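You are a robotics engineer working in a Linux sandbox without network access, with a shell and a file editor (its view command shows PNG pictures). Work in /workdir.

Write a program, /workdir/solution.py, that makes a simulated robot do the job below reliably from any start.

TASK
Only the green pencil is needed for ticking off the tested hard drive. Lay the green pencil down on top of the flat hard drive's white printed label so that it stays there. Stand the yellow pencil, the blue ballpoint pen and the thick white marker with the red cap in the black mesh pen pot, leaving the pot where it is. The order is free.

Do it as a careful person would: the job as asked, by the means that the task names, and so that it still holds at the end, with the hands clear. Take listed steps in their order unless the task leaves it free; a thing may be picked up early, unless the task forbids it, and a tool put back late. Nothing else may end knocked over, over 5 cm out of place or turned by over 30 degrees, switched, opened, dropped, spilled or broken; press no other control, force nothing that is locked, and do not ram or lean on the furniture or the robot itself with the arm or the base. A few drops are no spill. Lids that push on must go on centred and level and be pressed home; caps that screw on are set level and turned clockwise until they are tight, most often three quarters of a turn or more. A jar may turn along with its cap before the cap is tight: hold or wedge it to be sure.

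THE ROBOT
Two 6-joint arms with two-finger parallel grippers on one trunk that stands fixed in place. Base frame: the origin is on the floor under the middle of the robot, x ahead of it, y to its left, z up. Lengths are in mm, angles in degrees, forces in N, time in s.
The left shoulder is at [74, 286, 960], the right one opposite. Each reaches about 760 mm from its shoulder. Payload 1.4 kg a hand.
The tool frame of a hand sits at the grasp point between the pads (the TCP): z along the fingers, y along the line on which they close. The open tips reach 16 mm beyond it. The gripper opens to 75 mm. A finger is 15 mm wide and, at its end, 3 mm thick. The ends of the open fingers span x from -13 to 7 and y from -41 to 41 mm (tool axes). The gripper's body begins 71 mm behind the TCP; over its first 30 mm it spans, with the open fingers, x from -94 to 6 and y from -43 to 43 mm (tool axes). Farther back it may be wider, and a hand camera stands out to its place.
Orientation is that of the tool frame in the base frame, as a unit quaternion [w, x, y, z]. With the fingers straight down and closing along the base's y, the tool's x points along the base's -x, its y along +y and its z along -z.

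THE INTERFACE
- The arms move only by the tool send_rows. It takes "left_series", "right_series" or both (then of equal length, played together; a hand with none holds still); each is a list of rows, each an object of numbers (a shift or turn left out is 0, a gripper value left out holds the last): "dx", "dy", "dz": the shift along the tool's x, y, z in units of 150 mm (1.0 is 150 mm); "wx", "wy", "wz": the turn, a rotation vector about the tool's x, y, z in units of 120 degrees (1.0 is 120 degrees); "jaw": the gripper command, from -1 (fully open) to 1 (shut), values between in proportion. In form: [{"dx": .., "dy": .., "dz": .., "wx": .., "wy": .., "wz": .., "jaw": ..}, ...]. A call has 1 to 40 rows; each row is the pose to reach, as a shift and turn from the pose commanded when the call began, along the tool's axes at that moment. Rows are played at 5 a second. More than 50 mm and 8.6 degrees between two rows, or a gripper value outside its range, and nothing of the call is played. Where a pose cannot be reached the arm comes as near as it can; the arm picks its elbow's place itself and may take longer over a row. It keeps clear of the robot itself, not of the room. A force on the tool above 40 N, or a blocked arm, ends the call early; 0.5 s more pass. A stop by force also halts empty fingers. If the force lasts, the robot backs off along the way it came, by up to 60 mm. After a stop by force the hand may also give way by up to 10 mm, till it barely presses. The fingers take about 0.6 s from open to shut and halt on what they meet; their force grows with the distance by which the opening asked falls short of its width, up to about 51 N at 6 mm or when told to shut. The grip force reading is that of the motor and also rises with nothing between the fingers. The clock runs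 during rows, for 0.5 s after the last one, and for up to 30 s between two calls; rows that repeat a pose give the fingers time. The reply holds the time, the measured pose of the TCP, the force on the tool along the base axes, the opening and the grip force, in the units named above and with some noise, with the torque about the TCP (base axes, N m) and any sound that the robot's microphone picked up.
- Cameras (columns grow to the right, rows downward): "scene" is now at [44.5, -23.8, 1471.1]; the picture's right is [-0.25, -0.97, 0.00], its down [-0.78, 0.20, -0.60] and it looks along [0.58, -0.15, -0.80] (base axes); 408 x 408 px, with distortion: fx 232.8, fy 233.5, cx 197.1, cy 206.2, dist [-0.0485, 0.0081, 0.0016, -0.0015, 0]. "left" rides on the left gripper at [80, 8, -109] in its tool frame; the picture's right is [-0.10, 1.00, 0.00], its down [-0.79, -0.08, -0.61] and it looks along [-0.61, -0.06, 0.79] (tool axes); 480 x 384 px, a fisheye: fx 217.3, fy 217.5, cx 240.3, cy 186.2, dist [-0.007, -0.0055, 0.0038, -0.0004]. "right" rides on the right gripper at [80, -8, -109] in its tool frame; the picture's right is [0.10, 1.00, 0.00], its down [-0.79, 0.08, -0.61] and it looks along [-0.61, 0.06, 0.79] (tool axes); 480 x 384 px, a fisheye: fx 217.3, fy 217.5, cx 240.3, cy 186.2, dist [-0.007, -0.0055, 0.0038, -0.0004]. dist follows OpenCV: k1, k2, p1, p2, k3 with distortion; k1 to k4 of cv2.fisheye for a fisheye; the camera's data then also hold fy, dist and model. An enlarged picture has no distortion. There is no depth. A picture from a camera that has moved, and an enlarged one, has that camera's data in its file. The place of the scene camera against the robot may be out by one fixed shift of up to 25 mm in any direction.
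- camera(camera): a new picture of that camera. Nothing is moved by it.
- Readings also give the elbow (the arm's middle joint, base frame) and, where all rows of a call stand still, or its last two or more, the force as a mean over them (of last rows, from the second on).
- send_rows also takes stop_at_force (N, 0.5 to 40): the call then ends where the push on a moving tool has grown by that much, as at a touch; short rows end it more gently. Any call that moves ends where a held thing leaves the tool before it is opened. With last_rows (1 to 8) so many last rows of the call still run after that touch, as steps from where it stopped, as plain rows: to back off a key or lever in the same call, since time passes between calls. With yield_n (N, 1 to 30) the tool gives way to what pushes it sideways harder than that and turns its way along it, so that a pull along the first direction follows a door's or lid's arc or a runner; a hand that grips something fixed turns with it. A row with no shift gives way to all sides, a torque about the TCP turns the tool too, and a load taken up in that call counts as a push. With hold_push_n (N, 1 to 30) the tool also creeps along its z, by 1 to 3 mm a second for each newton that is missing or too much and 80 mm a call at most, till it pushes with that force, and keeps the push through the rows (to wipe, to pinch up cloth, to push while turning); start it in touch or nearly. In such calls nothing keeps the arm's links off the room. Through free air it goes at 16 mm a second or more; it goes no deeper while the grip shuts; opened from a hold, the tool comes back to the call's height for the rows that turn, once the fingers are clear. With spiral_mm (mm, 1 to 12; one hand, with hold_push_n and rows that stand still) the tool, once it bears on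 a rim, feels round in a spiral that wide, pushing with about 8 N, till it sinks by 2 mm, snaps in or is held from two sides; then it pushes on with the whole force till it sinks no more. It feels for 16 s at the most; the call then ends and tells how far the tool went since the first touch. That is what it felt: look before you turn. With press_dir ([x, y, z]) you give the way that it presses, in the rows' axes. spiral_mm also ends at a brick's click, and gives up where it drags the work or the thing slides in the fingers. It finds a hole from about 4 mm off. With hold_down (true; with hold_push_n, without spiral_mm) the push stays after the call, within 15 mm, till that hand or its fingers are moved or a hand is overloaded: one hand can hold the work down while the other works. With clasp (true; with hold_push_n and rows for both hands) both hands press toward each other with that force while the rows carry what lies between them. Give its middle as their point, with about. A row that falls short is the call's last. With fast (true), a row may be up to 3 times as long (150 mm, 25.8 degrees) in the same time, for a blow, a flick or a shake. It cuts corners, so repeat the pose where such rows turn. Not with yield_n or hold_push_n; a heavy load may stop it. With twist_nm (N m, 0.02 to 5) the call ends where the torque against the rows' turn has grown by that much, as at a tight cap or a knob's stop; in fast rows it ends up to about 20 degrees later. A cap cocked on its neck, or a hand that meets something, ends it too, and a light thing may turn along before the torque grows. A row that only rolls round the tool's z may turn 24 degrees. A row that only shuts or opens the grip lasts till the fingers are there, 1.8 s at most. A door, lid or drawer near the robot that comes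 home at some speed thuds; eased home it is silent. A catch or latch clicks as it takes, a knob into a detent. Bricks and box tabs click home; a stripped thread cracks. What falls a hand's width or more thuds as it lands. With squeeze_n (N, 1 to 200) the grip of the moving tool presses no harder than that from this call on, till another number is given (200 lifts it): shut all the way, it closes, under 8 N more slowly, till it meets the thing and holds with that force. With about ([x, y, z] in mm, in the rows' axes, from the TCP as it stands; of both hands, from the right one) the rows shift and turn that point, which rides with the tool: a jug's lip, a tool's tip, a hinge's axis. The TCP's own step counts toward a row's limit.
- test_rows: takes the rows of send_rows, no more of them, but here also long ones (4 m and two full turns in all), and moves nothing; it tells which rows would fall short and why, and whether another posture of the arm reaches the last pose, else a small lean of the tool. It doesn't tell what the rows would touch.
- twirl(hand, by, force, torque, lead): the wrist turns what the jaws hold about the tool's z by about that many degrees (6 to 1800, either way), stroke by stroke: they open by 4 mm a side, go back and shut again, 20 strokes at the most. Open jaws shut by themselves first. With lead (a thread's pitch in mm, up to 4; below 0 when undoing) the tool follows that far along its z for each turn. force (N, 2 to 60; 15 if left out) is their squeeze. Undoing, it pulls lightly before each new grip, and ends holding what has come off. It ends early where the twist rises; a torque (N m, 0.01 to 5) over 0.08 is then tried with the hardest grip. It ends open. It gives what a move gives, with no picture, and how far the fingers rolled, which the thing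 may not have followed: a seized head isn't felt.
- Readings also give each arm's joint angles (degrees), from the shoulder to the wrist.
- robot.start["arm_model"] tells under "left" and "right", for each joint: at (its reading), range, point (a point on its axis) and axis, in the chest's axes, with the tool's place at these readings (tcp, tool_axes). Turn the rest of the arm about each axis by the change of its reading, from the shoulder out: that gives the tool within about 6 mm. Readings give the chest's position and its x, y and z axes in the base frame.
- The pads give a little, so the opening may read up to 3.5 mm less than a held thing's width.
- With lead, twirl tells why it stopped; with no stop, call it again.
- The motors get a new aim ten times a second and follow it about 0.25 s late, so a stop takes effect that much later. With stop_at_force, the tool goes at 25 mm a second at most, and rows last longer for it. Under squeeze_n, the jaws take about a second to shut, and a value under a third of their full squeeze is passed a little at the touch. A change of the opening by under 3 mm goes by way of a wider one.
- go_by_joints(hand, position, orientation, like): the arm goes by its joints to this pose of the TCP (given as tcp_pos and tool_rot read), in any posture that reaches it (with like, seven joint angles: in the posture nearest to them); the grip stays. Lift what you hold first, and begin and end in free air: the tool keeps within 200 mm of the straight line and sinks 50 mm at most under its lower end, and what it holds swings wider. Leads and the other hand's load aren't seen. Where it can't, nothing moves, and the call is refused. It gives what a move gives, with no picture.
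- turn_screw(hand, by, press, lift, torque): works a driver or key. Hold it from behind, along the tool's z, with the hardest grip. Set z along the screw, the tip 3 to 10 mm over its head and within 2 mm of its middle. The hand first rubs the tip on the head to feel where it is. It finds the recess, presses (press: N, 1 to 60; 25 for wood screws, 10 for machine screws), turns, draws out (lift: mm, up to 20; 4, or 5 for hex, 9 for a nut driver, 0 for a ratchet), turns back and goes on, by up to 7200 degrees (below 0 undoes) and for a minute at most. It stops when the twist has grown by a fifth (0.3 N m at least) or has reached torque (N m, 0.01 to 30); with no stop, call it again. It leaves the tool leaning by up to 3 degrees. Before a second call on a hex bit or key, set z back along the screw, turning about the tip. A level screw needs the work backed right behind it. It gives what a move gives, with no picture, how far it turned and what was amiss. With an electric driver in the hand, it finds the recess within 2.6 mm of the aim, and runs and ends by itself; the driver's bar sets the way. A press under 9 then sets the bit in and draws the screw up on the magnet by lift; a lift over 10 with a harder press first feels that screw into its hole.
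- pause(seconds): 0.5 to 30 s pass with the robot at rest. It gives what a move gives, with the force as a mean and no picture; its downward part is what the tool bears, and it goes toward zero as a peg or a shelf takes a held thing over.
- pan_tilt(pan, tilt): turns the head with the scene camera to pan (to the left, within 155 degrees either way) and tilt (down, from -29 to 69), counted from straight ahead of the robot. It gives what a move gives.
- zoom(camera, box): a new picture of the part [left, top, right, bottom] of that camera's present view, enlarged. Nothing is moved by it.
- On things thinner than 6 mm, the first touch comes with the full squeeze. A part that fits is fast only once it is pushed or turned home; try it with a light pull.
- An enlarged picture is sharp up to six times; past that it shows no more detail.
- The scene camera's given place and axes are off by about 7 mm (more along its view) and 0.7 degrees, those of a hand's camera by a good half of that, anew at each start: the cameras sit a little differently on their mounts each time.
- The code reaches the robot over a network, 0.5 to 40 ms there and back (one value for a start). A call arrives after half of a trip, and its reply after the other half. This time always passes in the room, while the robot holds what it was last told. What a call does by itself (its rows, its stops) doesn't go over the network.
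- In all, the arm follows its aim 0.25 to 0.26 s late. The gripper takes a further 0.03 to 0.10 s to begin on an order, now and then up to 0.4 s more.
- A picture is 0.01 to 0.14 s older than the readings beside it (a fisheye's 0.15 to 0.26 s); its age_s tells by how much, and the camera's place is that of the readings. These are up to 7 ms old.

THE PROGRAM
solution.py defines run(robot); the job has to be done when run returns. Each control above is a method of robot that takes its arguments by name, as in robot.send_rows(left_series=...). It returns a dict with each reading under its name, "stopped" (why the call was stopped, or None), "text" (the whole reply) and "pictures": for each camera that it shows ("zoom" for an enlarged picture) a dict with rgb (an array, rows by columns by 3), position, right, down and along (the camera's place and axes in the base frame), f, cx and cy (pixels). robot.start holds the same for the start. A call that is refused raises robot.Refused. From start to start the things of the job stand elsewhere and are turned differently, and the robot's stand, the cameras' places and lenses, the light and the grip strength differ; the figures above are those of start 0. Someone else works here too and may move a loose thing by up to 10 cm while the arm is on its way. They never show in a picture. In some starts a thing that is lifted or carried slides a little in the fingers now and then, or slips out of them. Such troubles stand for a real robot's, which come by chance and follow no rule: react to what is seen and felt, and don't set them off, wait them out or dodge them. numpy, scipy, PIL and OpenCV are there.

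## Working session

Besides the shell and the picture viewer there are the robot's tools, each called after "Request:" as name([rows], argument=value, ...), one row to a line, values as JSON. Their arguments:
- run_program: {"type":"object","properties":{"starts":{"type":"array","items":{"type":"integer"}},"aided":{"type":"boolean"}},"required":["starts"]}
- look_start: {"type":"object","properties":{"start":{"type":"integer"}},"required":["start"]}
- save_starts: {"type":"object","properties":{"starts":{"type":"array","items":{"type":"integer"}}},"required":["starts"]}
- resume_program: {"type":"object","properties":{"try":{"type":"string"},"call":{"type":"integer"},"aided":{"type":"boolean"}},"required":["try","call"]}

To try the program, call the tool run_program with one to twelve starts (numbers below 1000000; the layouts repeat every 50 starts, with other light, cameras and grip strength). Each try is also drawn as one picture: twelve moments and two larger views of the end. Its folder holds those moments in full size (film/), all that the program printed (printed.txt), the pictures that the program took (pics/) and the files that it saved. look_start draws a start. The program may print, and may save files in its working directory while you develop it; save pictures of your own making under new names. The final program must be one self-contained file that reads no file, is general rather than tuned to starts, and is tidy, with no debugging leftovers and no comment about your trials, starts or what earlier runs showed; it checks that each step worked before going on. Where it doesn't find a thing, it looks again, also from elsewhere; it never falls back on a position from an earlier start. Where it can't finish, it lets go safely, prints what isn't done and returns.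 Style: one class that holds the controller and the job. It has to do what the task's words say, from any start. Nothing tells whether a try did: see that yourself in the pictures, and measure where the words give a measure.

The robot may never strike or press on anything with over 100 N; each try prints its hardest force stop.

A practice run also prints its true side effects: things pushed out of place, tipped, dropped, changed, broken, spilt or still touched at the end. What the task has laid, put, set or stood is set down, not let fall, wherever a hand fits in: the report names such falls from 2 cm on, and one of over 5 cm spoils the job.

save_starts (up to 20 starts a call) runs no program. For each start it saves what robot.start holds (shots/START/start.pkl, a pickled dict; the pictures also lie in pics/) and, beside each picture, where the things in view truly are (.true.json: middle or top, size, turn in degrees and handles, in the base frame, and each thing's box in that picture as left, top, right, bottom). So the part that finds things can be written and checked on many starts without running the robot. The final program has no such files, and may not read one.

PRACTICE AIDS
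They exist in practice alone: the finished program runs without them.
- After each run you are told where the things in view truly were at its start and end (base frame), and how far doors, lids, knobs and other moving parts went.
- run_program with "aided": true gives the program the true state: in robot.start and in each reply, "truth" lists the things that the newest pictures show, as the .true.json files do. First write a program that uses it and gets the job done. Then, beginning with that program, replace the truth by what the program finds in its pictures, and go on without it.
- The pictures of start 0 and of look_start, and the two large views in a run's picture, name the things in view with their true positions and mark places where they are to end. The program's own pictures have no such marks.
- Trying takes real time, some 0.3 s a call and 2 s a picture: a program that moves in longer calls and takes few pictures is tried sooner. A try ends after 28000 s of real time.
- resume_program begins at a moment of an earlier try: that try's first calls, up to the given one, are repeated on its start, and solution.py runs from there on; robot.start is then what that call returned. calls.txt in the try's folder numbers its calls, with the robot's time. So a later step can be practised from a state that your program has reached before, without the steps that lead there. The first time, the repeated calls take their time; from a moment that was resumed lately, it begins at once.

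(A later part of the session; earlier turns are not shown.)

```bash
cd /workdir; sed -n 380,740p src/50_job.py
```

```text
        for kind in ["red", *kinds]:
            before = self.standing.pop(kind, None)
            pen = find_standing_pen(views, kind, self.pot, self.standing)
            if before and pen_score(views, kind, before["centre"], before["direction"]) > pen["score"] - 0.1:
                pen = dict(before, score=pen["score"])
            if pen["score"] > (0.25 if before else 0.33):
                self.standing[kind] = pen
                self.lying.pop(kind, None)
        if "black" not in self.standing:
            self.standing["black"] = find_leaning_pen(views, "black", self.pot, self.standing)
        self.pot_checked = True

    def search(self):
        """Seeks what is missing on the map and then with the hands' cameras, which see behind things."""
        self.note_things(self.map)
        for hand, y in product(self.free_hands(), (380, 200, 20)):
            if self.missing():
                middle = np.array([self.edge[0] + 170, y * np.sign(ARM_BASE[hand][1]), BENCH_Z])
                self.park(OTHER[hand])
                view = self.watch(hand, middle + 80 * level(np.arange(0, 360, 90)), [self.scene["position"]])
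                if view is not None:
                    self.pot_seen = self.pot_seen or self.note_pot([view])
                    self.note_things(view)

    # ------------------------------------------------------------ planning

    def from_edge(self, points):
        return points[..., 0] - self.edge[0] - self.edge[1] * points[..., 1]

    def landing_costs(self, grip, centres, directions, rolls):
        """For each pose of a lying pen and each roll about it: the tool's pose and the cost of reaching it."""
        directions, rolls = np.broadcast_arrays(directions[:, None], np.array(rolls, float)[:, None])
        tcp, axes = holding_poses(grip, centres[:, None], directions, turn((directions * rolls).reshape(-1, 3)).reshape(
            *rolls.shape, 3) @ -UP)
        cost = np.maximum(self.reach_cost(grip["hand"], tcp, axes), self.reach_cost(grip["hand"], tcp + 75 * UP, axes))
        return tcp, axes, cost + (rolls[..., 0] / (3.5 + PENS[grip["kind"]]["radius"])) ** 2

    def best_landing(self, grip, centres, directions, extra, rolls, obstacles):
        """The best of the ways to have the gripped pen lie at one of the poses: (cost, tool pose). A finger that comes
        down beyond the bench's edge would catch on it."""
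        tcp, axes, cost = self.landing_costs(grip, centres, directions, rolls)
        cost = cost + np.reshape(extra, (-1, 1))
        best = np.unravel_index(np.argsort(cost, axis=None)[:min(40, max(np.isfinite(cost).sum(), 1))], cost.shape)
        tcp, axes, cost = tcp[best], axes[best], cost[best]
        balls = hand_balls(grip["opening"])
        gaps = [self.clearance(grip["hand"], tcp + rise * UP, axes, balls, obstacles, True) for rise in (0, 35, 70)]
        cost = cost + 8 * shortfall(np.min(gaps, 0), 16, 0)
        cost += ((grip["opening"] / 2 + 8 - self.from_edge(tcp + 16 * axes[..., 2])).clip(0) / 4) ** 2
        i = cost.argmin()
        return cost[i], (tcp[i], axes[i])

    def around_pen(self, hand, kind):
        """What a hand has to keep clear of as it picks a pen, which may lie on the drive."""
        return self.obstacles(hand, [kind, "drive"] if self.lying[kind]["centre"][2] > DRIVE_TOP else [kind])

    def best_pick(self, grip, obstacles):
        kind, cost = grip["kind"], grip["cost"]
        pen = swung(self.lying[kind], grip, grip["skew"])
        if grip["skew"]:
            swept = [pen_axis(kind, swung(self.lying[kind], grip, k * grip["skew"])) for k in (0.3, 0.65, 1)]
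            cost += 4 * shortfall(distance_to(obstacles, np.array(swept)).min() - PENS[kind]["radius"], 20, 3)
        return self.best_landing(grip, pen["centre"][None], pen["direction"][None], cost,
                                 (0, -4, 4, -8, 8, -12, 12, -16, 16), obstacles)

    def slots_for(self, kind):
        """Ways for the pen to stand in the pot: centres, ways up and costs."""
        others = []
        for other, pen in self.standing.items():
            line = on_plane(pen["centre"], pen["direction"], POT_FLOOR + SLOT_LEVELS * (POT_RIM - POT_FLOOR))
            others.append(((line - self.pot)[:, :2], PENS[other]["radius"] + BERTH.get(other, 0) / 2))
        to_come = [other for other in FOR_THE_POT if other != kind and other not in self.standing]
        foot, top, cost = pot_slots([kind, *to_come], others, -unit(self.pot[:2]), 160)
        return *standing_pose(kind, self.pot, foot, top), cost - cost.min()

    def hover_height(self):
        """How far above the pot's floor a pen's foot clears the pens in it."""
        return max([POT_RIM + 48, *(pen_axis(*item)[:, 2].max() for item in self.standing.items())]) + 18 - POT_FLOOR

    def best_insertion(self, grip, slots, obstacles, seen=None):
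        """The best way to lower the gripped pen into the pot: (cost, tool pose, the way up from there). A hand whose
        pen has been seen had better stay as it is; one whose pen did not show leaves the scene camera's way. A finger
        that the pencil leans on would drag it along the rim on leaving."""
        hand, rise = grip["hand"], self.hover_height()
        centres, ups, slot_cost = slots
        slot, azimuth = combinations(np.argsort(slot_cost)[:80], np.arange(-130, 131, 6))
        slot = slot.astype(int)
        tcp, axes = holding_poses(grip, centres[slot], -grip["end"] * ups[slot], level(azimuth))
        way = UP + SLANT * (ups[slot] / ups[slot, 2:] - UP)
        cost = slot_cost[slot] + np.max([self.reach_cost(hand, tcp + k * way, axes) for k in (0, rise + 25)], 0)
        in_the_way = (level(azimuth) @ level(bearing(self.pot - self.scene["position"]))).clip(0) ** 12
        cost += in_the_way * (12 if seen is False else 1)
        if grip["kind"] == "yellow":
            cost += 5 * (axes[:, 2, 1] / np.linalg.norm(ups[slot, :2], axis=1)) ** 4
        if seen:
            here = self.pose(hand)
            cost += np.linalg.norm(rotvec(axes @ here[1].T), axis=1) / 10
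            cost += np.linalg.norm((tcp + rise * way - here[0])[:, :2], axis=1) / 15
        best = np.argsort(cost)[:min(1100, max(np.isfinite(cost).sum(), 1))]
        balls = hand_balls(2 * PENS[grip["kind"]]["radius"] + 6)
        gaps = [self.clearance(hand, (tcp + k * way)[best], axes[best], balls, obstacles) for k in (-4, 20)]
        cost = cost[best] + 14 * shortfall(np.min(gaps, 0), 10, -3)
        i = best[cost.argmin()]
        return cost.min(), (tcp[i], axes[i]), way[i]

    def label_spots(self, hand):
        """Ways for the pencil to lie across the label's middle: centres, directions and costs."""
        headings = self.label["heading"] + np.arange(0, 360, 7.5)
        centres = np.tile(self.label["centre"] + PENS["green"]["radius"] * UP, (len(headings), 1))
        ends = centres[:, None] + level(headings)[:, None] * np.array([-86, -74, -62, 62, 74, 86])[:, None]
        gap = distance_to(self.obstacles(hand, ("green", "drive")), ends + 6 * UP).min(-1)
        aslant = np.sin(np.radians(headings - self.label["heading"])) ** 2
        return centres, level(headings), 6 * shortfall(gap, 16, 4) + aslant

    def free_spots(self, hand, kind):
        """Ways for a pen to lie on bare bench: centres, directions and costs."""
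        x, y, heading = combinations(np.arange(30, 200, 30), np.arange(-420, 421, 35), np.arange(0, 360, 20))
        centres = np.stack([x + self.edge[0] + self.edge[1] * y, y, np.full(len(x), BENCH_Z + PENS[kind]["radius"])], 1)
        line = centres[:, None] + level(heading)[:, None] * np.linspace(-0.5, 0.5, 9)[:, None] * PENS[kind]["length"]
        cost = 4 * shortfall(distance_to(self.obstacles(hand, [kind]), line).min(-1), 70, 22)
        cost += 3 * shortfall(self.from_edge(line).min(-1), 50, 8)
        free = np.isfinite(cost)
        return centres[free], level(heading[free]), cost[free]

    def plan(self, kind):
        """The grip for the pen, or None; if no good one does the job at once, with spots to lay it on first."""
        pen = PENS[kind]
        middle = [(pen["length"] / 2, 1), (pen["length"] / 2, -1)]
        obstacles = {hand: self.around_pen(hand, kind) for hand in OTHER}
        if kind == "green":
            spots = {hand: self.label_spots(hand) for hand in OTHER}
            choices = list(grips(kind, middle))
        else:
            spots = self.slots_for(kind)
            choices = list(grips(kind, zip(pen["grips"], (1, -1))))

        @cache
        def onward(i):
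            grip, hand = choices[i], choices[i]["hand"]
            if kind == "green":
                return self.best_landing(grip, *spots[hand], LAYING_ROLLS, self.obstacles(hand, (kind, "drive")))[0]
            return self.best_insertion(grip, spots, obstacles[hand])[0] + 2 * ((kind, grip["end"]) == ("blue", -1))

        def pick_cost(grip):
            return self.best_pick(grip, obstacles[grip["hand"]])[0] + self.grips_tried[kind, grip["hand"], grip["end"]]

        picks = [pick_cost(grip) for grip in choices]
        cost, i = min((pick + (onward(i) if np.isfinite(pick) else 0), i) for i, pick in enumerate(picks))
        options = [(cost, choices[i], None)]
        effort = 4 * self.tries[kind] - 1.5
        if cost > effort + 0.5:
            centres, directions, extra = self.free_spots("left", kind)
            extra += np.linalg.norm(centres - self.lying[kind]["centre"], axis=1) / 400
            extra += np.min([self.landing_costs(grip, centres, directions, [0])[2][:, 0] + grip["cost"] + onward(i)
                             for i, grip in enumerate(choices)], 0)
            stations = list(product(pen["length"] * np.array([0.2, 0.5, 0.8]), (1, -1)))
            for grip in grips(kind, stations, (0, -15, 15, -30, 30, -42, 42)):
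                to_beat = min(option[0] for option in options) - effort - extra.min()
                if grip["cost"] < to_beat and (cost := pick_cost(grip)) < to_beat:
                    cost += self.best_landing(grip, centres, directions, extra, (0, -6, 6), obstacles[grip["hand"]])[0]
                    options.append((cost + effort, grip, (centres, directions, extra)))
        cost, grip, spots = min(options, key=lambda option: option[0])
        return dict(grip, spots=spots, tries=0) if np.isfinite(cost) else None

    def plan_after_look(self, kind):
        """A pen that seems out of reach may lie higher, and so nearer, than the map shows it."""
        hand = "left" if self.lying[kind]["centre"][1] > 0 else "right"
        view = self.watch(hand, pen_axis(kind, self.lying[kind], 20), [self.scene["position"]])
        if view is not None:
            self.check_lying_pen(view, kind)
        self.park(hand)
        return self.plan(kind)

    # ------------------------------------------------------------ handling

    def pick(self, grip):
        hand, kind = grip["hand"], grip["kind"]
        name, thickness = PENS[kind]["name"], 2 * PENS[kind]["radius"]
        obstacles = self.around_pen(hand, kind)
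        tcp, axes = self.best_pick(grip, obstacles)[1]
        self.travel(hand, [(tcp + 75 * UP, axes)], FULL_OPENING)
        self.come_down(hand, (tcp, axes), [50])
        self.check_lying_pen(self.look(hand) or self.look_from_higher(hand), kind)
        cost, goal = self.best_pick(grip, obstacles)
        if not np.isfinite(cost):
            raise RuntimeError(f"the {name} is out of this grip's reach")
        self.set_opening(hand, grip["opening"])
        self.touch_down(hand, goal, [36, 22, 9])
        self.set_opening(hand, 0)
        if not -4.5 < self.opening(hand) - thickness < 5:
            self.set_opening(hand, grip["opening"])
            raise RuntimeError(f"the {hand} hand has missed the {name}")
        slip = (goal[0] - self.pose(hand)[0]) @ goal[1] @ grip["direction"]
        self.held[hand] = dict(grip, centre=grip["centre"] + slip * grip["direction"])
        del self.lying[kind]
        self.shift(hand, 85 * UP)

    def let_go(self, hand, slack, rise):
        self.set_opening(hand, 2 * (PENS[self.held[hand]["kind"]]["radius"] + slack))
        self.held[hand] = None
        self.shift(hand, rise * UP)

    def lay(self, hand, spots, onto_label=False):
        """Lays the held pen on the best of the spots."""
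        grip = self.held[hand]
        cost, goal = self.best_landing(grip, *spots, LAYING_ROLLS, self.obstacles(hand, ["drive"] * onto_label))
        if not np.isfinite(cost):
            raise RuntimeError(f"no place to lay the {PENS[grip['kind']]['name']}")
        self.travel(hand, [(goal[0] + 75 * UP, goal[1])])
        self.come_down(hand, goal, [50])
        view = self.look(hand) or self.look_from_higher(hand)
        if onto_label and not shows_label(view, self.label):
            raise RuntimeError("the label is not where it was")
        self.touch_down(hand, goal, [36, 24, 12])
        self.let_go(hand, 4, 85)

    def held_pen(self, hand):
        grip, (tcp, axes) = self.held[hand], self.pose(hand)
        return dict(centre=tcp + axes @ grip["centre"], direction=axes @ grip["direction"])

    def check_held_pen(self, hand, goal):
        """Corrects the hand's place and the pen's place in it by what the other cameras show, if they show it."""
        grip, (tcp, axes), pen = self.held[hand], self.pose(hand), self.held_pen(hand)
        points = np.concatenate([self.pot_space(0)[::6], pen_axis(grip["kind"], pen, 9)])
        views = self.pot_views(points, [goal])
        point = tcp + axes @ grip["point"]
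        pen = find_held_pen(views, grip["kind"], pen, point, axes)
        if pen is None:
            return False
        off = pen["centre"] + (grip["point"] - grip["centre"]) @ grip["direction"] * pen["direction"] - point
        slid = np.clip(off @ pen["direction"] / 3, -5, 5) * pen["direction"]
        self.error[hand] = self.error[hand][0] + off - slid, self.error[hand][1]
        grip.update(centre=axes.T @ (pen["centre"] - tcp - off + slid), direction=axes.T @ pen["direction"])
        return True

    def insert(self, hand):
        """Stands the held pen in the pot, once the other hand has seen it close over its place there."""
        grip, seen, rise = self.held[hand], None, self.hover_height()
        kind, slots = grip["kind"], self.slots_for(grip["kind"])
        for _ in range(5):
            cost, goal, way = self.best_insertion(grip, slots, self.obstacles(hand), seen)
            if not np.isfinite(cost):
                break
            tcp, axes = self.pose(hand)
            aside = np.linalg.norm((goal[0] + rise * way - tcp)[:2])
            if seen and aside < 20 and np.linalg.norm(rotvec(goal[1] @ axes.T)) < 9:
                self.lower_into_pot(hand, goal, way)
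                return
            self.travel(hand, [(goal[0] + (rise + 25) * way, goal[1])])
            self.come_down(hand, goal, [rise + 10 * (seen is None)], way)
            seen = self.check_held_pen(hand, goal)
        raise RuntimeError(f"no way to stand the {PENS[kind]['name']} in the pot")

    def lower_into_pot(self, hand, goal, way):
        kind, rise, self.pot_checked = self.held[hand]["kind"], self.hover_height(), False
        self.touch_down(hand, goal, [rise + 14, rise, *np.linspace(rise - 14, 11, 9)], way)
        if self.pose(hand)[0][2] - goal[0][2] > 12:
            raise RuntimeError(f"the {PENS[kind]['name']} does not go down to the pot's floor")
        room = self.clearance(hand, *self.pose(hand), hand_balls(2 * PENS[kind]["radius"]), self.obstacles(hand))
        self.standing[kind] = self.held_pen(hand)
        self.let_go(hand, np.clip(room - 8, 3, 8), 90)

    # ------------------------------------------------------------ the job

    def undone(self):
        kinds = [kind for kind in FOR_THE_POT if kind not in self.standing]
        pencil = self.lying.get("green")
        if not (pencil and self.label) or (np.abs(on_label(self.label, pencil["centre"])) > LABEL_SIZE / 2 - 12).any():
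            kinds.append("green")
        return kinds

    def take_stock(self):
        """Finds out where everything is now."""
        self.survey()
        if self.pot_seen and (not self.pot_checked or set(self.missing()) & set(FOR_THE_POT)):
            self.check_pot()
        self.search()
        if self.pot_seen and not self.pot_checked:
            self.check_pot()
        for hand in OTHER:
            self.park(hand)

    def place_missing(self, kind):
        return ("label" if kind == "green" else "pot") in self.missing()

    def deliver(self, hand):
        """Takes the held pen to its place, or lays it on the bench to be gripped anew."""
        grip = self.held[hand]
        kind, grip["tries"] = grip["kind"], grip["tries"] + 1
        if grip["tries"] > 2 or self.place_missing(kind):
            self.lay(hand, self.free_spots(hand, kind))
        elif grip["spots"] is not None:
            self.lay(hand, grip["spots"])
        elif kind == "green":
            self.lay(hand, self.label_spots(hand), onto_label=True)
        else:
            self.insert(hand)

    def step(self):
        """Does the next thing; False if there is nothing left to try."""
        self.take_stock()
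        if not any(self.held.values()):
            kinds = [kind for kind in self.undone() if self.tries[kind] < 2 * TRIES_IN_A_ROW]
            if not kinds:
                return False
            kind = min(kinds, key=lambda kind: self.tries[kind] // TRIES_IN_A_ROW)
            if kind in self.missing() or self.place_missing(kind):
                self.tries[kind] += TRIES_IN_A_ROW
                raise RuntimeError("not in sight: " + ", ".join(self.missing()))
            self.tries[kind] += 1
            grip = self.plan(kind) or self.plan_after_look(kind)
            if grip is None:
                raise RuntimeError(f"no way to reach the {PENS[kind]['name']}")
            self.grips_tried[kind, grip["hand"], grip["end"]] += 1
            self.pick(grip)
        self.deliver(next(hand for hand in OTHER if self.held[hand]))
        return True

    def recover(self):
        """Takes the hands straight up, and sets their commands to where they are."""
        for hand in OTHER:
            if self.held[hand] is not None:
                self.set_opening(hand, 0)
            tcp = self.pose(hand)[0]
            over_pot = self.pot is not None and np.linalg.norm((tcp - self.pot)[:2]) < 2 * POT_OUTSIDE
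            self.shift(hand, max((1090 if over_pot else 860) - tcp[2], 0) * UP)
            self.aim[hand] = self.reading(hand)
            self.now = self.robot.go_by_joints(hand=hand, position=self.now[hand + "_tcp_pos"],
                                               orientation=self.now[hand + "_tool_rot"],
                                               like=self.now[hand + "_joint angles"])

    def work(self):
        troubles = (RuntimeError, ValueError, self.robot.Refused)
        for _ in range(36):
            try:
                if not self.step():
                    break
            except troubles as trouble:
                print("Trying again:", trouble)
                for _ in range(3):
                    with suppress(*troubles):
                        self.recover()
                        break
        for hand in OTHER:
            with suppress(*troubles):
                if self.held[hand] is not None:
                    self.lay(hand, self.free_spots(hand, self.held[hand]["kind"]))
                self.park(hand)
        print("Not done: " + ", ".join(PENS[kind]["name"] for kind in self.undone()) if self.undone() else "Done.")


def run(robot):
    PenTidier(robot).work()
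```

```bash
cd /workdir; cp -r src src_v8; cat dev/mk.sh; dev/mk.sh; wc -l solution.py; python -c "import solution"
```

```text
#!/bin/sh
cd /workdir
if [ "$1" = final ]; then cat src/*.py > solution.py; else cat src/*.py dev/hooks.py > solution.py; fi
python3 -m py_compile solution.py && wc -l solution.py
1660 solution.py
1660 solution.py
```

Request:
run_program(starts=[384,381,385,363,382,376,350,357,369,372,387,389], aided=false)

```text
start 384: the program ran to its end; ended at 555 s after 367 calls; force stops 0; side effects: none; picture: runs/043_start384/film.png
truly, at the start (base frame, mm): pencil middle [480.0, -293.0, 764.0], turned -77.0 degrees; hard drive middle [673.0, -145.0, 764.0], turned -80.0 degrees; pencil middle [473.0, -7.0, 764.0], turned 79.0 degrees; pot of pens top [576.0, 105.0, 764.0], turned 82.0 degrees; pen middle [607.0, -15.0, 765.0], turned 129.0 degrees; marker pen middle [579.0, 310.0, 769.0], turned 106.0 degrees; pen middle [550.0, 95.0, 835.0], turned 18.0 degrees; pen pot middle [576.0, 105.0, 809.0], turned 82.0 degrees; pen middle [602.0, 117.0, 835.0], turned -158.0 degrees; laptop fan wheel middle [549.0, -655.0, 785.0], turned to 0.0 degrees (shut 0.0, open 360.0)
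truly, at the end (base frame, mm): pencil middle [679.0, -150.0, 772.0], turned 3.0 degrees; hard drive middle [673.0, -145.0, 764.0], turned -80.0 degrees; pencil middle [569.0, 75.0, 849.0], turned 74.0 degrees; pot of pens top [576.0, 105.0, 764.0], turned 82.0 degrees; pen middle [596.0, 93.0, 833.0], turned 156.0 degrees; marker pen middle [569.0, 122.0, 831.0], turned -76.0 degrees; battery lock slider middle [509.0, -631.0, 791.0], slid to 0.0 (shut 0.0, open 3.0); laptop fan wheel middle [549.0, -655.0, 785.0], turned to 0.0 degrees (shut 0.0, open 360.0)
truly, parts that move: laptop fan wheel turns from 0 (shut) to 360 (open) degrees: 0 at the start, 0 to 0 on the way, 0 at the end; battery lock slider slides from 0 (shut) to 3 (open) mm: 0 at the start, 0 to 0 on the way, 0 at the end; memory test key slides from 0 (shut) to 2 (open) mm: -0 at the start, -0 to -0 on the way, -0 at the end; first contact spring slides from 0 (shut) to 2 (open) mm: -0 at the start, -0 to -0 on the way, -0 at the end; second contact spring slides from 0 (shut) to 2 (open) mm: -0 at the start, -0 to -0 on the way, -0 at the end; first control key slides from 0 (shut) to 3 (open) mm: -0 at the start, -0 to -0 on the way, -0 at the end; brass wool slides from 0 (shut) to 11 (open) mm: -0 at the start, -0 to -0 on the way, -0 at the end
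[367] Done.

start 381: the program ran to its end; ended at 545 s after 381 calls; force stops 0; side effects: none; picture: runs/043_start381/film.png
truly, at the start (base frame, mm): pencil middle [518.0, -351.0, 764.0], turned -154.0 degrees; hard drive middle [625.0, -228.0, 764.0], turned -134.0 degrees; pencil middle [419.0, -61.0, 764.0], turned -93.0 degrees; pot of pens top [662.0, -65.0, 764.0], turned 76.0 degrees; pen middle [485.0, -214.0, 765.0], turned 29.0 degrees; marker pen middle [589.0, 123.0, 769.0], turned -4.0 degrees; laptop fan wheel middle [499.0, -704.0, 785.0], turned to 0.0 degrees (shut 0.0, open 360.0); pen middle [635.0, -72.0, 835.0], turned 11.0 degrees
truly, at the end (base frame, mm): pencil middle [623.0, -228.0, 772.0], turned -149.0 degrees; hard drive middle [625.0, -227.0, 764.0], turned -134.0 degrees; pencil middle [689.0, -82.0, 850.0], turned 136.0 degrees; pot of pens top [663.0, -65.0, 764.0], turned 76.0 degrees; pen middle [659.0, -87.0, 832.0], turned 68.0 degrees; marker pen middle [659.0, -48.0, 831.0], turned -119.0 degrees
truly, parts that move: laptop fan wheel turns from 0 (shut) to 360 (open) degrees: 0 at the start, 0 to 0 on the way, 0 at the end; first contact spring slides from 0 (shut) to 2 (open) mm: -0 at the start, -0 to -0 on the way, -0 at the end; memory test key slides from 0 (shut) to 2 (open) mm: -0 at the start, -0 to -0 on the way, -0 at the end; second contact spring slides from 0 (shut) to 2 (open) mm: -0 at the start, -0 to -0 on the way, -0 at the end; brass wool slides from 0 (shut) to 11 (open) mm: -0 at the start, -0 to -0 on the way, -0 at the end; drive dock switch turns from -12 (shut) to 12 (open) degrees: -12 at the start, -12 to -12 on the way, -12 at the end; clone key slides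 from 0 (shut) to 2 (open) mm: -0 at the start, -0 to -0 on the way, -0 at the end; first control key slides from 0 (shut) to 3 (open) mm: -0 at the start, -0 to -0 on the way, -0 at the end
[381] Done.

start 385: the program ran to its end; ended at 499 s after 329 calls; force stops 0; side effects: none; picture: runs/043_start385/film.png
truly, at the start (base frame, mm): pencil middle [417.0, -159.0, 764.0], turned -41.0 degrees; hard drive middle [576.0, -173.0, 764.0], turned 95.0 degrees; pencil middle [396.0, 104.0, 764.0], turned 120.0 degrees; pot of pens top [567.0, 116.0, 764.0], turned 76.0 degrees; pen middle [527.0, -22.0, 765.0], turned -141.0 degrees; marker pen middle [471.0, 334.0, 769.0], turned -143.0 degrees; pen middle [540.0, 109.0, 835.0], turned 12.0 degrees; pen pot middle [567.0, 116.0, 809.0], turned 76.0 degrees; pen middle [594.0, 125.0, 835.0], turned -164.0 degrees; laptop fan wheel middle [449.0, -604.0, 785.0], turned to 0.0 degrees (shut 0.0, open 360.0); solder reel middle [588.0, -518.0, 793.0], turned -90.0 degrees; memory module middle [443.0, -740.0, 782.0], turned -96.0 degrees; memory module middle [453.0, -741.0, 786.0], turned -96.0 degrees; drive caddy middle [566.0, -644.0, 785.0], turned -96.0 degrees; memory module middle [646.0, 262.0, 765.0], turned -90.0 degrees; laptop lid middle [484.0, -734.0, 764.0], turned to -0.0 degrees (shut 0.0, open 130.0)
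truly, at the end (base frame, mm): pencil middle [574.0, -168.0, 772.0], turned 118.0 degrees; hard drive middle [575.0, -175.0, 764.0], turned 95.0 degrees; pencil middle [589.0, 93.0, 849.0], turned 120.0 degrees; pot of pens top [567.0, 116.0, 764.0], turned 76.0 degrees; pen middle [564.0, 94.0, 831.0], turned 77.0 degrees; marker pen middle [563.0, 134.0, 831.0], turned -79.0 degrees; battery lock slider middle [409.0, -581.0, 791.0], slid to 0.0 (shut 0.0, open 3.0); caddy screw middle [542.0, -582.0, 790.0], turned to 0.0 degrees (shut 0.0, open 720.0); solder reel middle [588.0, -518.0, 793.0], turned -90.0 degrees; laptop fan wheel middle [449.0, -604.0, 785.0], turned to 0.0 degrees (shut 0.0, open 360.0); cleaning swab middle [635.0, 512.0, 763.0], turned -87.0 degrees; caddy screw middle [605.0, -589.0, 790.0], turned to 0.0 degrees (shut 0.0, open 720.0); flux remover beaker middle [735.0, 502.0, 823.0], turned -90.0 degrees; green circuit board middle [666.0, 398.0, 765.0], turned -71.0 degrees; drive caddy middle [566.0, -644.0, 785.0], turned -96.0 degrees; card reader middle [626.0, -540.0, 764.0], turned 77.0 degrees
truly, parts that move: laptop fan wheel turns from 0 (shut) to 360 (open) degrees: 0 at the start, 0 to 0 on the way, 0 at the end; laptop lid turns from 0 (shut) to 130 (open) degrees: -0 at the start, -0 to -0 on the way, -0 at the end; space key slides from 0 (shut) to 3 (open) mm: -0 at the start, -0 to -0 on the way, -0 at the end; first control key slides from 0 (shut) to 3 (open) mm: -0 at the start, -0 to -0 on the way, -0 at the end; alt key slides from 0 (shut) to 3 (open) mm: -0 at the start, -0 to -0 on the way, -0 at the end; menu key slides from 0 (shut) to 3 (open) mm: -0 at the start, -0 to -0 on the way, -0 at the end; battery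 lock slider slides from 0 (shut) to 3 (open) mm: 0 at the start, 0 to 0 on the way, 0 at the end; caddy screw turns from 0 (shut) to 720 (open) degrees: 0 at the start, 0 to 0 on the way, 0 at the end
[329] Done.

start 363: the program ran to its end; ended at 504 s after 333 calls; force stops 0; side effects: none; picture: runs/043_start363/film.png
truly, at the start (base frame, mm): pencil middle [468.0, -203.0, 764.0], turned -144.0 degrees; hard drive middle [593.0, -46.0, 764.0], turned 113.0 degrees; pencil middle [451.0, 230.0, 764.0], turned -115.0 degrees; pot of pens top [611.0, 129.0, 764.0], turned 67.0 degrees; pen middle [505.0, 39.0, 765.0], turned -82.0 degrees; marker pen middle [495.0, 381.0, 769.0], turned -167.0 degrees; pen middle [583.0, 126.0, 835.0], turned 3.0 degrees; laptop fan wheel middle [499.0, -604.0, 785.0], turned to 0.0 degrees (shut 0.0, open 360.0); pen pot middle [611.0, 129.0, 809.0], turned 67.0 degrees; pen middle [639.0, 134.0, 835.0], turned -173.0 degrees; solder reel middle [638.0, -518.0, 793.0], turned -90.0 degrees; memory module middle [494.0, -740.0, 782.0], turned -96.0 degrees; memory module middle [504.0, -741.0, 786.0], turned -96.0 degrees; memory module middle [696.0, 262.0, 765.0], turned -90.0 degrees; drive caddy middle [617.0, -644.0, 785.0], turned -96.0 degrees; laptop lid middle [534.0, -734.0, 764.0], turned to -0.0 degrees (shut 0.0, open 130.0)
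truly, at the end (base frame, mm): pencil middle [592.0, -40.0, 772.0], turned -156.0 degrees; hard drive middle [593.0, -46.0, 764.0], turned 113.0 degrees; pencil middle [629.0, 156.0, 850.0], turned -130.0 degrees; pen middle [606.0, 153.0, 832.0], turned -65.0 degrees; marker pen middle [617.0, 112.0, 831.0], turned 56.0 degrees; battery lock slider middle [459.0, -581.0, 791.0], slid to 0.0 (shut 0.0, open 3.0); laptop fan wheel middle [499.0, -604.0, 785.0], turned to 0.0 degrees (shut 0.0, open 360.0); caddy screw middle [592.0, -582.0, 790.0], turned to 0.0 degrees (shut 0.0, open 720.0); solder reel middle [638.0, -518.0, 793.0], turned -90.0 degrees; cleaning swab middle [685.0, 512.0, 763.0], turned -87.0 degrees; caddy screw middle [655.0, -589.0, 790.0], turned to 0.0 degrees (shut 0.0, open 720.0)
truly, parts that move: laptop fan wheel turns from 0 (shut) to 360 (open) degrees: 0 at the start, 0 to 0 on the way, 0 at the end; laptop lid turns from 0 (shut) to 130 (open) degrees: -0 at the start, -0 to -0 on the way, -0 at the end; battery lock slider slides from 0 (shut) to 3 (open) mm: 0 at the start, 0 to 0 on the way, 0 at the end; caddy screw turns from 0 (shut) to 720 (open) degrees: 0 at the start, 0 to 0 on the way, 0 at the end; caddy screw turns from 0 (shut) to 720 (open) degrees: 0 at the start, 0 to 0 on the way, 0 at the end; memory test key slides from 0 (shut) to 2 (open) mm: -0 at the start, -0 to -0 on the way, -0 at the end; brass wool slides from 0 (shut) to 11 (open) mm: -0 at the start, -0 to -0 on the way, -0 at the end; first contact spring slides from 0 (shut) to 2 (open) mm: -0 at the start, -0 to -0 on the way, -0 at the end
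[333] Done.

start 382: the program ran to its end; ended at 562 s after 373 calls; force stops 0; side effects: none; picture: runs/043_start382/film.png
truly, at the start (base frame, mm): pencil middle [501.0, -83.0, 764.0], turned -76.0 degrees; hard drive middle [661.0, -227.0, 764.0], turned 86.0 degrees; pencil middle [504.0, 211.0, 764.0], turned 140.0 degrees; pot of pens top [670.0, 71.0, 764.0], turned -169.0 degrees; pen middle [592.0, -91.0, 765.0], turned 89.0 degrees; marker pen middle [599.0, 368.0, 769.0], turned -52.0 degrees; pen middle [650.0, 92.0, 835.0], turned -49.0 degrees; pen pot middle [670.0, 71.0, 809.0], turned -169.0 degrees; pen middle [688.0, 49.0, 835.0], turned 127.0 degrees
truly, at the end (base frame, mm): pencil middle [662.0, -220.0, 772.0], turned -147.0 degrees; hard drive middle [660.0, -227.0, 764.0], turned 86.0 degrees; pencil middle [701.0, 70.0, 849.0], turned -175.0 degrees; pot of pens top [670.0, 71.0, 764.0], turned -169.0 degrees; pen middle [679.0, 92.0, 833.0], turned -97.0 degrees; marker pen middle [658.0, 53.0, 831.0], turned 15.0 degrees; battery lock slider middle [509.0, -581.0, 791.0], slid to 0.0 (shut 0.0, open 3.0); laptop fan wheel middle [549.0, -605.0, 785.0], turned to 0.0 degrees (shut 0.0, open 360.0); solder reel middle [688.0, -518.0, 793.0], turned -90.0 degrees
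truly, parts that move: laptop fan wheel turns from 0 (shut) to 360 (open) degrees: 0 at the start, 0 to 0 on the way, 0 at the end; battery lock slider slides from 0 (shut) to 3 (open) mm: 0 at the start, 0 to 0 on the way, 0 at the end; caddy screw turns from 0 (shut) to 720 (open) degrees: 0 at the start, 0 to 0 on the way, 0 at the end; memory test key slides from 0 (shut) to 2 (open) mm: -0 at the start, -0 to -0 on the way, -0 at the end; first contact spring slides from 0 (shut) to 2 (open) mm: -0 at the start, -0 to -0 on the way, -0 at the end; brass wool slides from 0 (shut) to 11 (open) mm: -0 at the start, -0 to -0 on the way, -0 at the end; second contact spring slides from 0 (shut) to 2 (open) mm: -0 at the start, -0 to -0 on the way, -0 at the end; clone key slides from 0 (shut) to 2 (open) mm: -0 at the start, -0 to -0 on the way, -0 at the end
[373] Done.

start 376: the program ran to its end; ended at 615 s after 418 calls; force stops 0; side effects: none; picture: runs/043_start376/film.png
truly, at the start (base frame, mm): pencil middle [497.0, -325.0, 764.0], turned -4.0 degrees; hard drive middle [548.0, -237.0, 764.0], turned -164.0 degrees; pencil middle [434.0, 31.0, 764.0], turned -82.0 degrees; pot of pens top [525.0, 49.0, 764.0], turned -73.0 degrees; pen middle [566.0, -70.0, 765.0], turned 169.0 degrees; marker pen middle [536.0, 301.0, 769.0], turned -156.0 degrees; pen middle [506.0, 27.0, 835.0], turned 47.0 degrees; pen middle [545.0, 69.0, 835.0], turned -137.0 degrees; pen pot middle [525.0, 49.0, 809.0], turned -73.0 degrees; laptop fan wheel middle [499.0, -704.0, 785.0], turned to 0.0 degrees (shut 0.0, open 360.0); memory module middle [696.0, 162.0, 765.0], turned -90.0 degrees; solder reel middle [638.0, -618.0, 793.0], turned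 -90.0 degrees
truly, at the end (base frame, mm): pencil middle [543.0, -237.0, 772.0], turned 16.0 degrees; hard drive middle [548.0, -237.0, 764.0], turned -164.0 degrees; pencil middle [558.0, 43.0, 850.0], turned -23.0 degrees; pot of pens top [527.0, 50.0, 764.0], turned -72.0 degrees; pen middle [525.0, 33.0, 830.0], turned 100.0 degrees; marker pen middle [515.0, 65.0, 831.0], turned -1.0 degrees; dust brush middle [674.0, -442.0, 765.0], turned 90.0 degrees; solder reel middle [638.0, -618.0, 793.0], turned -90.0 degrees; caddy screw middle [592.0, -682.0, 790.0], turned to 0.0 degrees (shut 0.0, open 720.0)
truly, parts that move: laptop fan wheel turns from 0 (shut) to 360 (open) degrees: 0 at the start, 0 to 0 on the way, 0 at the end; caddy screw turns from 0 (shut) to 720 (open) degrees: 0 at the start, 0 to 0 on the way, 0 at the end; memory test key slides from 0 (shut) to 2 (open) mm: -0 at the start, -0 to -0 on the way, -0 at the end; first control key slides from 0 (shut) to 3 (open) mm: -0 at the start, -0 to -0 on the way, -0 at the end; menu key slides from 0 (shut) to 3 (open) mm: -0 at the start, -0 to -0 on the way, -0 at the end; alt key slides from 0 (shut) to 3 (open) mm: -0 at the start, -0 to -0 on the way, -0 at the end; first shift key slides from 0 (shut) to 3 (open) mm: -0 at the start, -0 to -0 on the way, -0 at the end; backslash key slides from 0 (shut) to 3 (open) mm: -0 at the start, -0 to -0 on the way, -0 at the end
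[293] Trying again: the yellow pencil does not go down to the pot's floor
[418] Done.

start 350: the program ran to its end; ended at 588 s after 397 calls; force stops 0; side effects: none; picture: runs/043_start350/film.png
truly, at the start (base frame, mm): pencil middle [415.0, -151.0, 764.0], turned 88.0 degrees; hard drive middle [597.0, -298.0, 764.0], turned 80.0 degrees; pencil middle [433.0, 26.0, 764.0], turned -63.0 degrees; pot of pens top [571.0, 38.0, 764.0], turned 174.0 degrees; pen middle [505.0, -141.0, 765.0], turned 154.0 degrees; marker pen middle [580.0, 158.0, 769.0], turned 16.0 degrees; pen middle [558.0, 64.0, 835.0], turned -66.0 degrees; pen middle [582.0, 12.0, 835.0], turned 110.0 degrees; pen pot middle [571.0, 38.0, 809.0], turned 174.0 degrees; rechargeable cell middle [716.0, -136.0, 767.0], turned -82.0 degrees; rechargeable cell middle [728.0, -169.0, 767.0], turned -113.0 degrees; dust brush middle [674.0, -442.0, 765.0], turned 90.0 degrees; memory module middle [696.0, 162.0, 765.0], turned -90.0 degrees; blue power board middle [730.0, -380.0, 779.0], turned -90.0 degrees; board holder middle [730.0, -380.0, 770.0], turned -90.0 degrees; antistatic tray middle [715.0, 160.0, 767.0], turned -90.0 degrees
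truly, at the end (base frame, mm): pencil middle [598.0, -293.0, 772.0], turned 66.0 degrees; hard drive middle [596.0, -298.0, 764.0], turned 80.0 degrees; pencil middle [584.0, 66.0, 850.0], turned 72.0 degrees; pot of pens top [571.0, 38.0, 764.0], turned 174.0 degrees; pen middle [596.0, 37.0, 833.0], turned 166.0 degrees; marker pen middle [555.0, 29.0, 831.0], turned 8.0 degrees; cleaning swab middle [685.0, 412.0, 763.0], turned -87.0 degrees; flux remover beaker middle [785.0, 402.0, 823.0], turned -90.0 degrees
truly, parts that move: memory test key slides from 0 (shut) to 2 (open) mm: -0 at the start, -0 to -0 on the way, -0 at the end; brass wool slides from 0 (shut) to 11 (open) mm: -0 at the start, -0 to -0 on the way, -0 at the end; first contact spring slides from 0 (shut) to 2 (open) mm: -0 at the start, -0 to -0 on the way, -0 at the end; clone key slides from 0 (shut) to 2 (open) mm: -0 at the start, -0 to -0 on the way, -0 at the end; drive dock switch turns from -12 (shut) to 12 (open) degrees: -12 at the start, -12 to -12 on the way, -12 at the end; second contact spring slides from 0 (shut) to 2 (open) mm: -0 at the start, -0 to -0 on the way, -0 at the end; first control key slides from 0 (shut) to 3 (open) mm: -0 at the start, -0 to -0 on the way, -0 at the end
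[397] Done.

start 357: the program ran to its end; ended at 641 s after 420 calls; force stops 0; side effects: none; picture: runs/043_start357/film.png
truly, at the start (base frame, mm): pencil middle [394.0, -183.0, 764.0], turned 98.0 degrees; hard drive middle [518.0, -289.0, 764.0], turned 147.0 degrees; pencil middle [436.0, 57.0, 764.0], turned 0.0 degrees; pot of pens top [540.0, 136.0, 764.0], turned 151.0 degrees; pen middle [481.0, -34.0, 765.0], turned 85.0 degrees; marker pen middle [492.0, 330.0, 769.0], turned 77.0 degrees; pen middle [540.0, 108.0, 835.0], turned 87.0 degrees; pen middle [539.0, 165.0, 835.0], turned -89.0 degrees; pen pot middle [540.0, 136.0, 809.0], turned 151.0 degrees; antistatic tray middle [665.0, 210.0, 767.0], turned -90.0 degrees; rechargeable cell middle [666.0, -86.0, 767.0], turned -82.0 degrees
truly, at the end (base frame, mm): pencil middle [514.0, -289.0, 772.0], turned 148.0 degrees; hard drive middle [518.0, -289.0, 764.0], turned 147.0 degrees; pencil middle [562.0, 159.0, 850.0], turned -133.0 degrees; pot of pens top [541.0, 136.0, 764.0], turned 150.0 degrees; pen middle [563.0, 130.0, 833.0], turned 154.0 degrees; marker pen middle [526.0, 134.0, 831.0], turned -33.0 degrees; solder reel middle [588.0, -568.0, 793.0], turned -90.0 degrees; caddy screw middle [542.0, -632.0, 790.0], turned to 0.0 degrees (shut 0.0, open 720.0); laptop fan wheel middle [449.0, -654.0, 785.0], turned to 0.0 degrees (shut 0.0, open 360.0); dust brush middle [624.0, -392.0, 765.0], turned 90.0 degrees; caddy screw middle [605.0, -639.0, 790.0], turned to 0.0 degrees (shut 0.0, open 720.0); cleaning swab middle [635.0, 462.0, 763.0], turned -87.0 degrees; pen middle [540.0, 165.0, 834.0], turned -90.0 degrees
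truly, parts that move: battery lock slider slides from 0 (shut) to 3 (open) mm: 0 at the start, 0 to 0 on the way, 0 at the end; laptop fan wheel turns from 0 (shut) to 360 (open) degrees: 0 at the start, 0 to 0 on the way, 0 at the end; first control key slides from 0 (shut) to 3 (open) mm: -0 at the start, -0 to -0 on the way, -0 at the end; caddy screw turns from 0 (shut) to 720 (open) degrees: 0 at the start, 0 to 0 on the way, 0 at the end; menu key slides from 0 (shut) to 3 (open) mm: -0 at the start, -0 to -0 on the way, -0 at the end; caddy screw turns from 0 (shut) to 720 (open) degrees: 0 at the start, 0 to 0 on the way, 0 at the end; alt key slides from 0 (shut) to 3 (open) mm: -0 at the start, -0 to -0 on the way, -0 at the end; memory test key slides from 0 (shut) to 2 (open) mm: -0 at the start, -0 to -0 on the way, -0 at the end
[45] Trying again: the right hand has lost the blue ballpoint pen
[160] Trying again: the left hand has lost the white marker
[420] Done.

start 369: the program ran to its end; ended at 425 s after 283 calls; force stops 0; side effects: none; picture: runs/043_start369/film.png
truly, at the start (base frame, mm): pencil middle [405.0, -237.0, 764.0], turned 131.0 degrees; hard drive middle [440.0, -75.0, 764.0], turned 11.0 degrees; pencil middle [365.0, 159.0, 764.0], turned -98.0 degrees; pot of pens top [544.0, 176.0, 764.0], turned 116.0 degrees; pen middle [547.0, 20.0, 765.0], turned 91.0 degrees; marker pen middle [463.0, 372.0, 769.0], turned 104.0 degrees; pen middle [528.0, 153.0, 835.0], turned 52.0 degrees; pen middle [559.0, 200.0, 835.0], turned -124.0 degrees; pen pot middle [544.0, 176.0, 809.0], turned 116.0 degrees; memory module middle [646.0, 262.0, 765.0], turned -90.0 degrees; antistatic tray middle [665.0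, 260.0, 767.0], turned -90.0 degrees
truly, at the end (base frame, mm): pencil middle [442.0, -73.0, 772.0], turned -168.0 degrees; hard drive middle [439.0, -74.0, 764.0], turned 11.0 degrees; pencil middle [576.0, 178.0, 850.0], turned 177.0 degrees; pot of pens top [544.0, 176.0, 764.0], turned 116.0 degrees; pen middle [555.0, 154.0, 833.0], turned 108.0 degrees; marker pen middle [531.0, 183.0, 831.0], turned -21.0 degrees; battery lock slider middle [409.0, -581.0, 791.0], slid to 0.0 (shut 0.0, open 3.0); solder reel middle [588.0, -518.0, 793.0], turned -90.0 degrees; caddy screw middle [542.0, -582.0, 790.0], turned to 0.0 degrees (shut 0.0, open 720.0); laptop fan wheel middle [449.0, -604.0, 785.0], turned to 0.0 degrees (shut 0.0, open 360.0); caddy screw middle [605.0, -589.0, 790.0], turned to 0.0 degrees (shut 0.0, open 720.0); pen middle [559.0, 200.0, 834.0], turned -124.0 degrees; alt key middle [668.0, -469.0, 776.0], slid to -0.0 (shut 0.0, open 3.0); menu key middle [671.0, -446.0, 776.0], slid to -0.0 (shut 0.0, open 3.0); drive caddy middle [566.0, -644.0, 785.0], turned -96.0 degrees; first control key middle [674.0, -422.0, 776.0], slid to -0.0 (shut 0.0, open 3.0)
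truly, parts that move: battery lock slider slides from 0 (shut) to 3 (open) mm: 0 at the start, 0 to 0 on the way, 0 at the end; laptop fan wheel turns from 0 (shut) to 360 (open) degrees: 0 at the start, 0 to 0 on the way, 0 at the end; alt key slides from 0 (shut) to 3 (open) mm: -0 at the start, -0 to -0 on the way, -0 at the end; menu key slides from 0 (shut) to 3 (open) mm: -0 at the start, -0 to -0 on the way, -0 at the end; first control key slides from 0 (shut) to 3 (open) mm: -0 at the start, -0 to -0 on the way, -0 at the end; space key slides from 0 (shut) to 3 (open) mm: -0 at the start, -0 to -0 on the way, -0 at the end; caddy screw turns from 0 (shut) to 720 (open) degrees: 0 at the start, 0 to 0 on the way, 0 at the end; caddy screw turns from 0 (shut) to 720 (open) degrees: 0 at the start, 0 to 0 on the way, 0 at the end
[283] Done.

start 372: the program ran to its end; ended at 958 s after 614 calls; force stops 0; side effects: none; picture: runs/043_start372/film.png
truly, at the start (base frame, mm): pencil middle [474.0, -198.0, 764.0], turned -102.0 degrees; hard drive middle [580.0, -204.0, 764.0], turned 69.0 degrees; pencil middle [520.0, 123.0, 764.0], turned -15.0 degrees; pot of pens top [611.0, -25.0, 764.0], turned 52.0 degrees; pen middle [593.0, 67.0, 765.0], turned -7.0 degrees; marker pen middle [465.0, 302.0, 769.0], turned 59.0 degrees; laptop fan wheel middle [499.0, -654.0, 785.0], turned to 0.0 degrees (shut 0.0, open 360.0); pen middle [583.0, -20.0, 835.0], turned -12.0 degrees; solder reel middle [638.0, -568.0, 793.0], turned -90.0 degrees; memory module middle [493.0, -790.0, 782.0], turned -96.0 degrees; memory module middle [503.0, -791.0, 786.0], turned -96.0 degrees; drive caddy middle [616.0, -694.0, 785.0], turned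 -96.0 degrees; pen pot middle [611.0, -25.0, 809.0], turned 52.0 degrees; pen middle [640.0, -28.0, 835.0], turned 172.0 degrees; laptop lid middle [534.0, -784.0, 764.0], turned to -0.0 degrees (shut 0.0, open 130.0); card reader middle [676.0, -590.0, 764.0], turned 77.0 degrees
truly, at the end (base frame, mm): pencil middle [583.0, -197.0, 772.0], turned 76.0 degrees; hard drive middle [581.0, -204.0, 764.0], turned 68.0 degrees; pencil middle [608.0, 0.0, 849.0], turned -51.0 degrees; pot of pens top [617.0, -30.0, 764.0], turned 47.0 degrees; pen middle [634.0, -15.0, 832.0], turned -140.0 degrees; marker pen middle [622.0, -50.0, 831.0], turned 54.0 degrees; battery lock slider middle [459.0, -631.0, 791.0], slid to 0.0 (shut 0.0, open 3.0); solder reel middle [638.0, -568.0, 793.0], turned -90.0 degrees; caddy screw middle [592.0, -632.0, 790.0], turned to 0.0 degrees (shut 0.0, open 720.0); laptop fan wheel middle [499.0, -654.0, 785.0], turned to 0.0 degrees (shut 0.0, open 360.0); dust brush middle [674.0, -392.0, 765.0], turned 90.0 degrees
truly, parts that move: laptop fan wheel turns from 0 (shut) to 360 (open) degrees: 0 at the start, 0 to 0 on the way, 0 at the end; laptop lid turns from 0 (shut) to 130 (open) degrees: -0 at the start, -0 to -0 on the way, -0 at the end; space key slides from 0 (shut) to 3 (open) mm: -0 at the start, -0 to -0 on the way, -0 at the end; first control key slides from 0 (shut) to 3 (open) mm: -0 at the start, -0 to -0 on the way, -0 at the end; first shift key slides from 0 (shut) to 3 (open) mm: -0 at the start, -0 to -0 on the way, -0 at the end; caddy screw turns from 0 (shut) to 720 (open) degrees: 0 at the start, 0 to 0 on the way, 0 at the end; caddy screw turns from 0 (shut) to 720 (open) degrees: 0 at the start,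 0 to 0 on the way, 0 at the end; menu key slides from 0 (shut) to 3 (open) mm: -0 at the start, -0 to -0 on the way, -0 at the end
[85] Trying again: the left hand has lost the blue ballpoint pen
[375] Trying again: the pot does not show where it was
[447] Trying again: no way to stand the yellow pencil in the pot
[614] Done.

start 387: the program ran to its end; ended at 482 s after 332 calls; force stops 0; side effects: none; picture: runs/043_start387/film.png
truly, at the start (base frame, mm): pencil middle [444.0, -206.0, 764.0], turned 46.0 degrees; hard drive middle [620.0, -170.0, 764.0], turned 95.0 degrees; pencil middle [448.0, 22.0, 764.0], turned -113.0 degrees; pot of pens top [641.0, 73.0, 764.0], turned 153.0 degrees; pen middle [581.0, -54.0, 765.0], turned -167.0 degrees; marker pen middle [582.0, 271.0, 769.0], turned 104.0 degrees; pen middle [638.0, 101.0, 835.0], turned -87.0 degrees; pen middle [642.0, 45.0, 835.0], turned 89.0 degrees; pen pot middle [641.0, 73.0, 809.0], turned 153.0 degrees; memory module middle [696.0, 212.0, 765.0], turned -90.0 degrees; antistatic tray middle [715.0, 210.0, 767.0], turned -90.0 degrees; rechargeable cell middle [716.0, -86.0, 767.0], turned -82.0 degrees; memory module middle [734.0, 206.0, 765.0], turned -90.0 degrees; rechargeable cell middle [728.0, -119.0, 767.0], turned -113.0 degrees; dust brush middle [674.0, -392.0, 765.0], turned 90.0 degrees; green circuit board middle [716.0, 348.0, 765.0], turned -71.0 degrees
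truly, at the end (base frame, mm): pencil middle [617.0, -162.0, 772.0], turned 50.0 degrees; hard drive middle [618.0, -169.0, 764.0], turned 95.0 degrees; pencil middle [668.0, 90.0, 850.0], turned -142.0 degrees; pot of pens top [641.0, 73.0, 764.0], turned 153.0 degrees; pen middle [664.0, 73.0, 832.0], turned 174.0 degrees; marker pen middle [621.0, 70.0, 831.0], turned -46.0 degrees; solder reel middle [638.0, -568.0, 793.0], turned -90.0 degrees; laptop fan wheel middle [499.0, -654.0, 785.0], turned to 0.0 degrees (shut 0.0, open 360.0); caddy screw middle [592.0, -632.0, 790.0], turned to 0.0 degrees (shut 0.0, open 720.0)
truly, parts that move: battery lock slider slides from 0 (shut) to 3 (open) mm: 0 at the start, 0 to 0 on the way, 0 at the end; laptop fan wheel turns from 0 (shut) to 360 (open) degrees: 0 at the start, 0 to 0 on the way, 0 at the end; caddy screw turns from 0 (shut) to 720 (open) degrees: 0 at the start, 0 to 0 on the way, 0 at the end; memory test key slides from 0 (shut) to 2 (open) mm: -0 at the start, -0 to -0 on the way, -0 at the end; first contact spring slides from 0 (shut) to 2 (open) mm: -0 at the start, -0 to -0 on the way, -0 at the end; second contact spring slides from 0 (shut) to 2 (open) mm: -0 at the start, -0 to -0 on the way, -0 at the end; brass wool slides from 0 (shut) to 11 (open) mm: -0 at the start, -0 to -0 on the way, -0 at the end; drive dock switch turns from -12 (shut) to 12 (open) degrees: -12 at the start, -12 to -12 on the way, -12 at the end
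[332] Done.

start 389: the program ran to its end; ended at 586 s after 378 calls; force stops 0; side effects: none; picture: runs/043_start389/film.png
truly, at the start (base frame, mm): pencil middle [477.0, -146.0, 764.0], turned 85.0 degrees; hard drive middle [563.0, -278.0, 764.0], turned 113.0 degrees; pencil middle [489.0, 111.0, 764.0], turned -22.0 degrees; pot of pens top [635.0, 92.0, 764.0], turned 82.0 degrees; pen middle [589.0, -80.0, 765.0], turned 166.0 degrees; marker pen middle [424.0, 291.0, 769.0], turned 81.0 degrees; laptop fan wheel middle [499.0, -654.0, 785.0], turned to 0.0 degrees (shut 0.0, open 360.0); pen middle [609.0, 82.0, 835.0], turned 18.0 degrees; pen pot middle [635.0, 92.0, 809.0], turned 82.0 degrees; pen middle [661.0, 104.0, 835.0], turned -158.0 degrees; solder reel middle [638.0, -568.0, 793.0], turned -90.0 degrees
truly, at the end (base frame, mm): pencil middle [565.0, -273.0, 772.0], turned -67.0 degrees; hard drive middle [565.0, -277.0, 764.0], turned 113.0 degrees; pencil middle [657.0, 69.0, 850.0], turned 123.0 degrees; pot of pens top [635.0, 92.0, 764.0], turned 82.0 degrees; pen middle [630.0, 71.0, 832.0], turned 78.0 degrees; marker pen middle [632.0, 111.0, 831.0], turned -70.0 degrees; battery lock slider middle [459.0, -631.0, 791.0], slid to 0.0 (shut 0.0, open 3.0); laptop fan wheel middle [499.0, -654.0, 785.0], turned to 0.0 degrees (shut 0.0, open 360.0)
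truly, parts that move: laptop fan wheel turns from 0 (shut) to 360 (open) degrees: 0 at the start, 0 to 0 on the way, 0 at the end; battery lock slider slides from 0 (shut) to 3 (open) mm: 0 at the start, 0 to 0 on the way, 0 at the end; memory test key slides from 0 (shut) to 2 (open) mm: -0 at the start, -0 to -0 on the way, -0 at the end; brass wool slides from 0 (shut) to 11 (open) mm: -0 at the start, -0 to -0 on the way, -0 at the end; first control key slides from 0 (shut) to 3 (open) mm: -0 at the start, -0 to -0 on the way, -0 at the end; menu key slides from 0 (shut) to 3 (open) mm: -0 at the start, -0 to -0 on the way, -0 at the end; alt key slides from 0 (shut) to 3 (open) mm: -0 at the start, -0 to -0 on the way, -0 at the end; first shift key slides from 0 (shut) to 3 (open) mm: -0 at the start, -0 to -0 on the way, -0 at the end
[378] Done.
```

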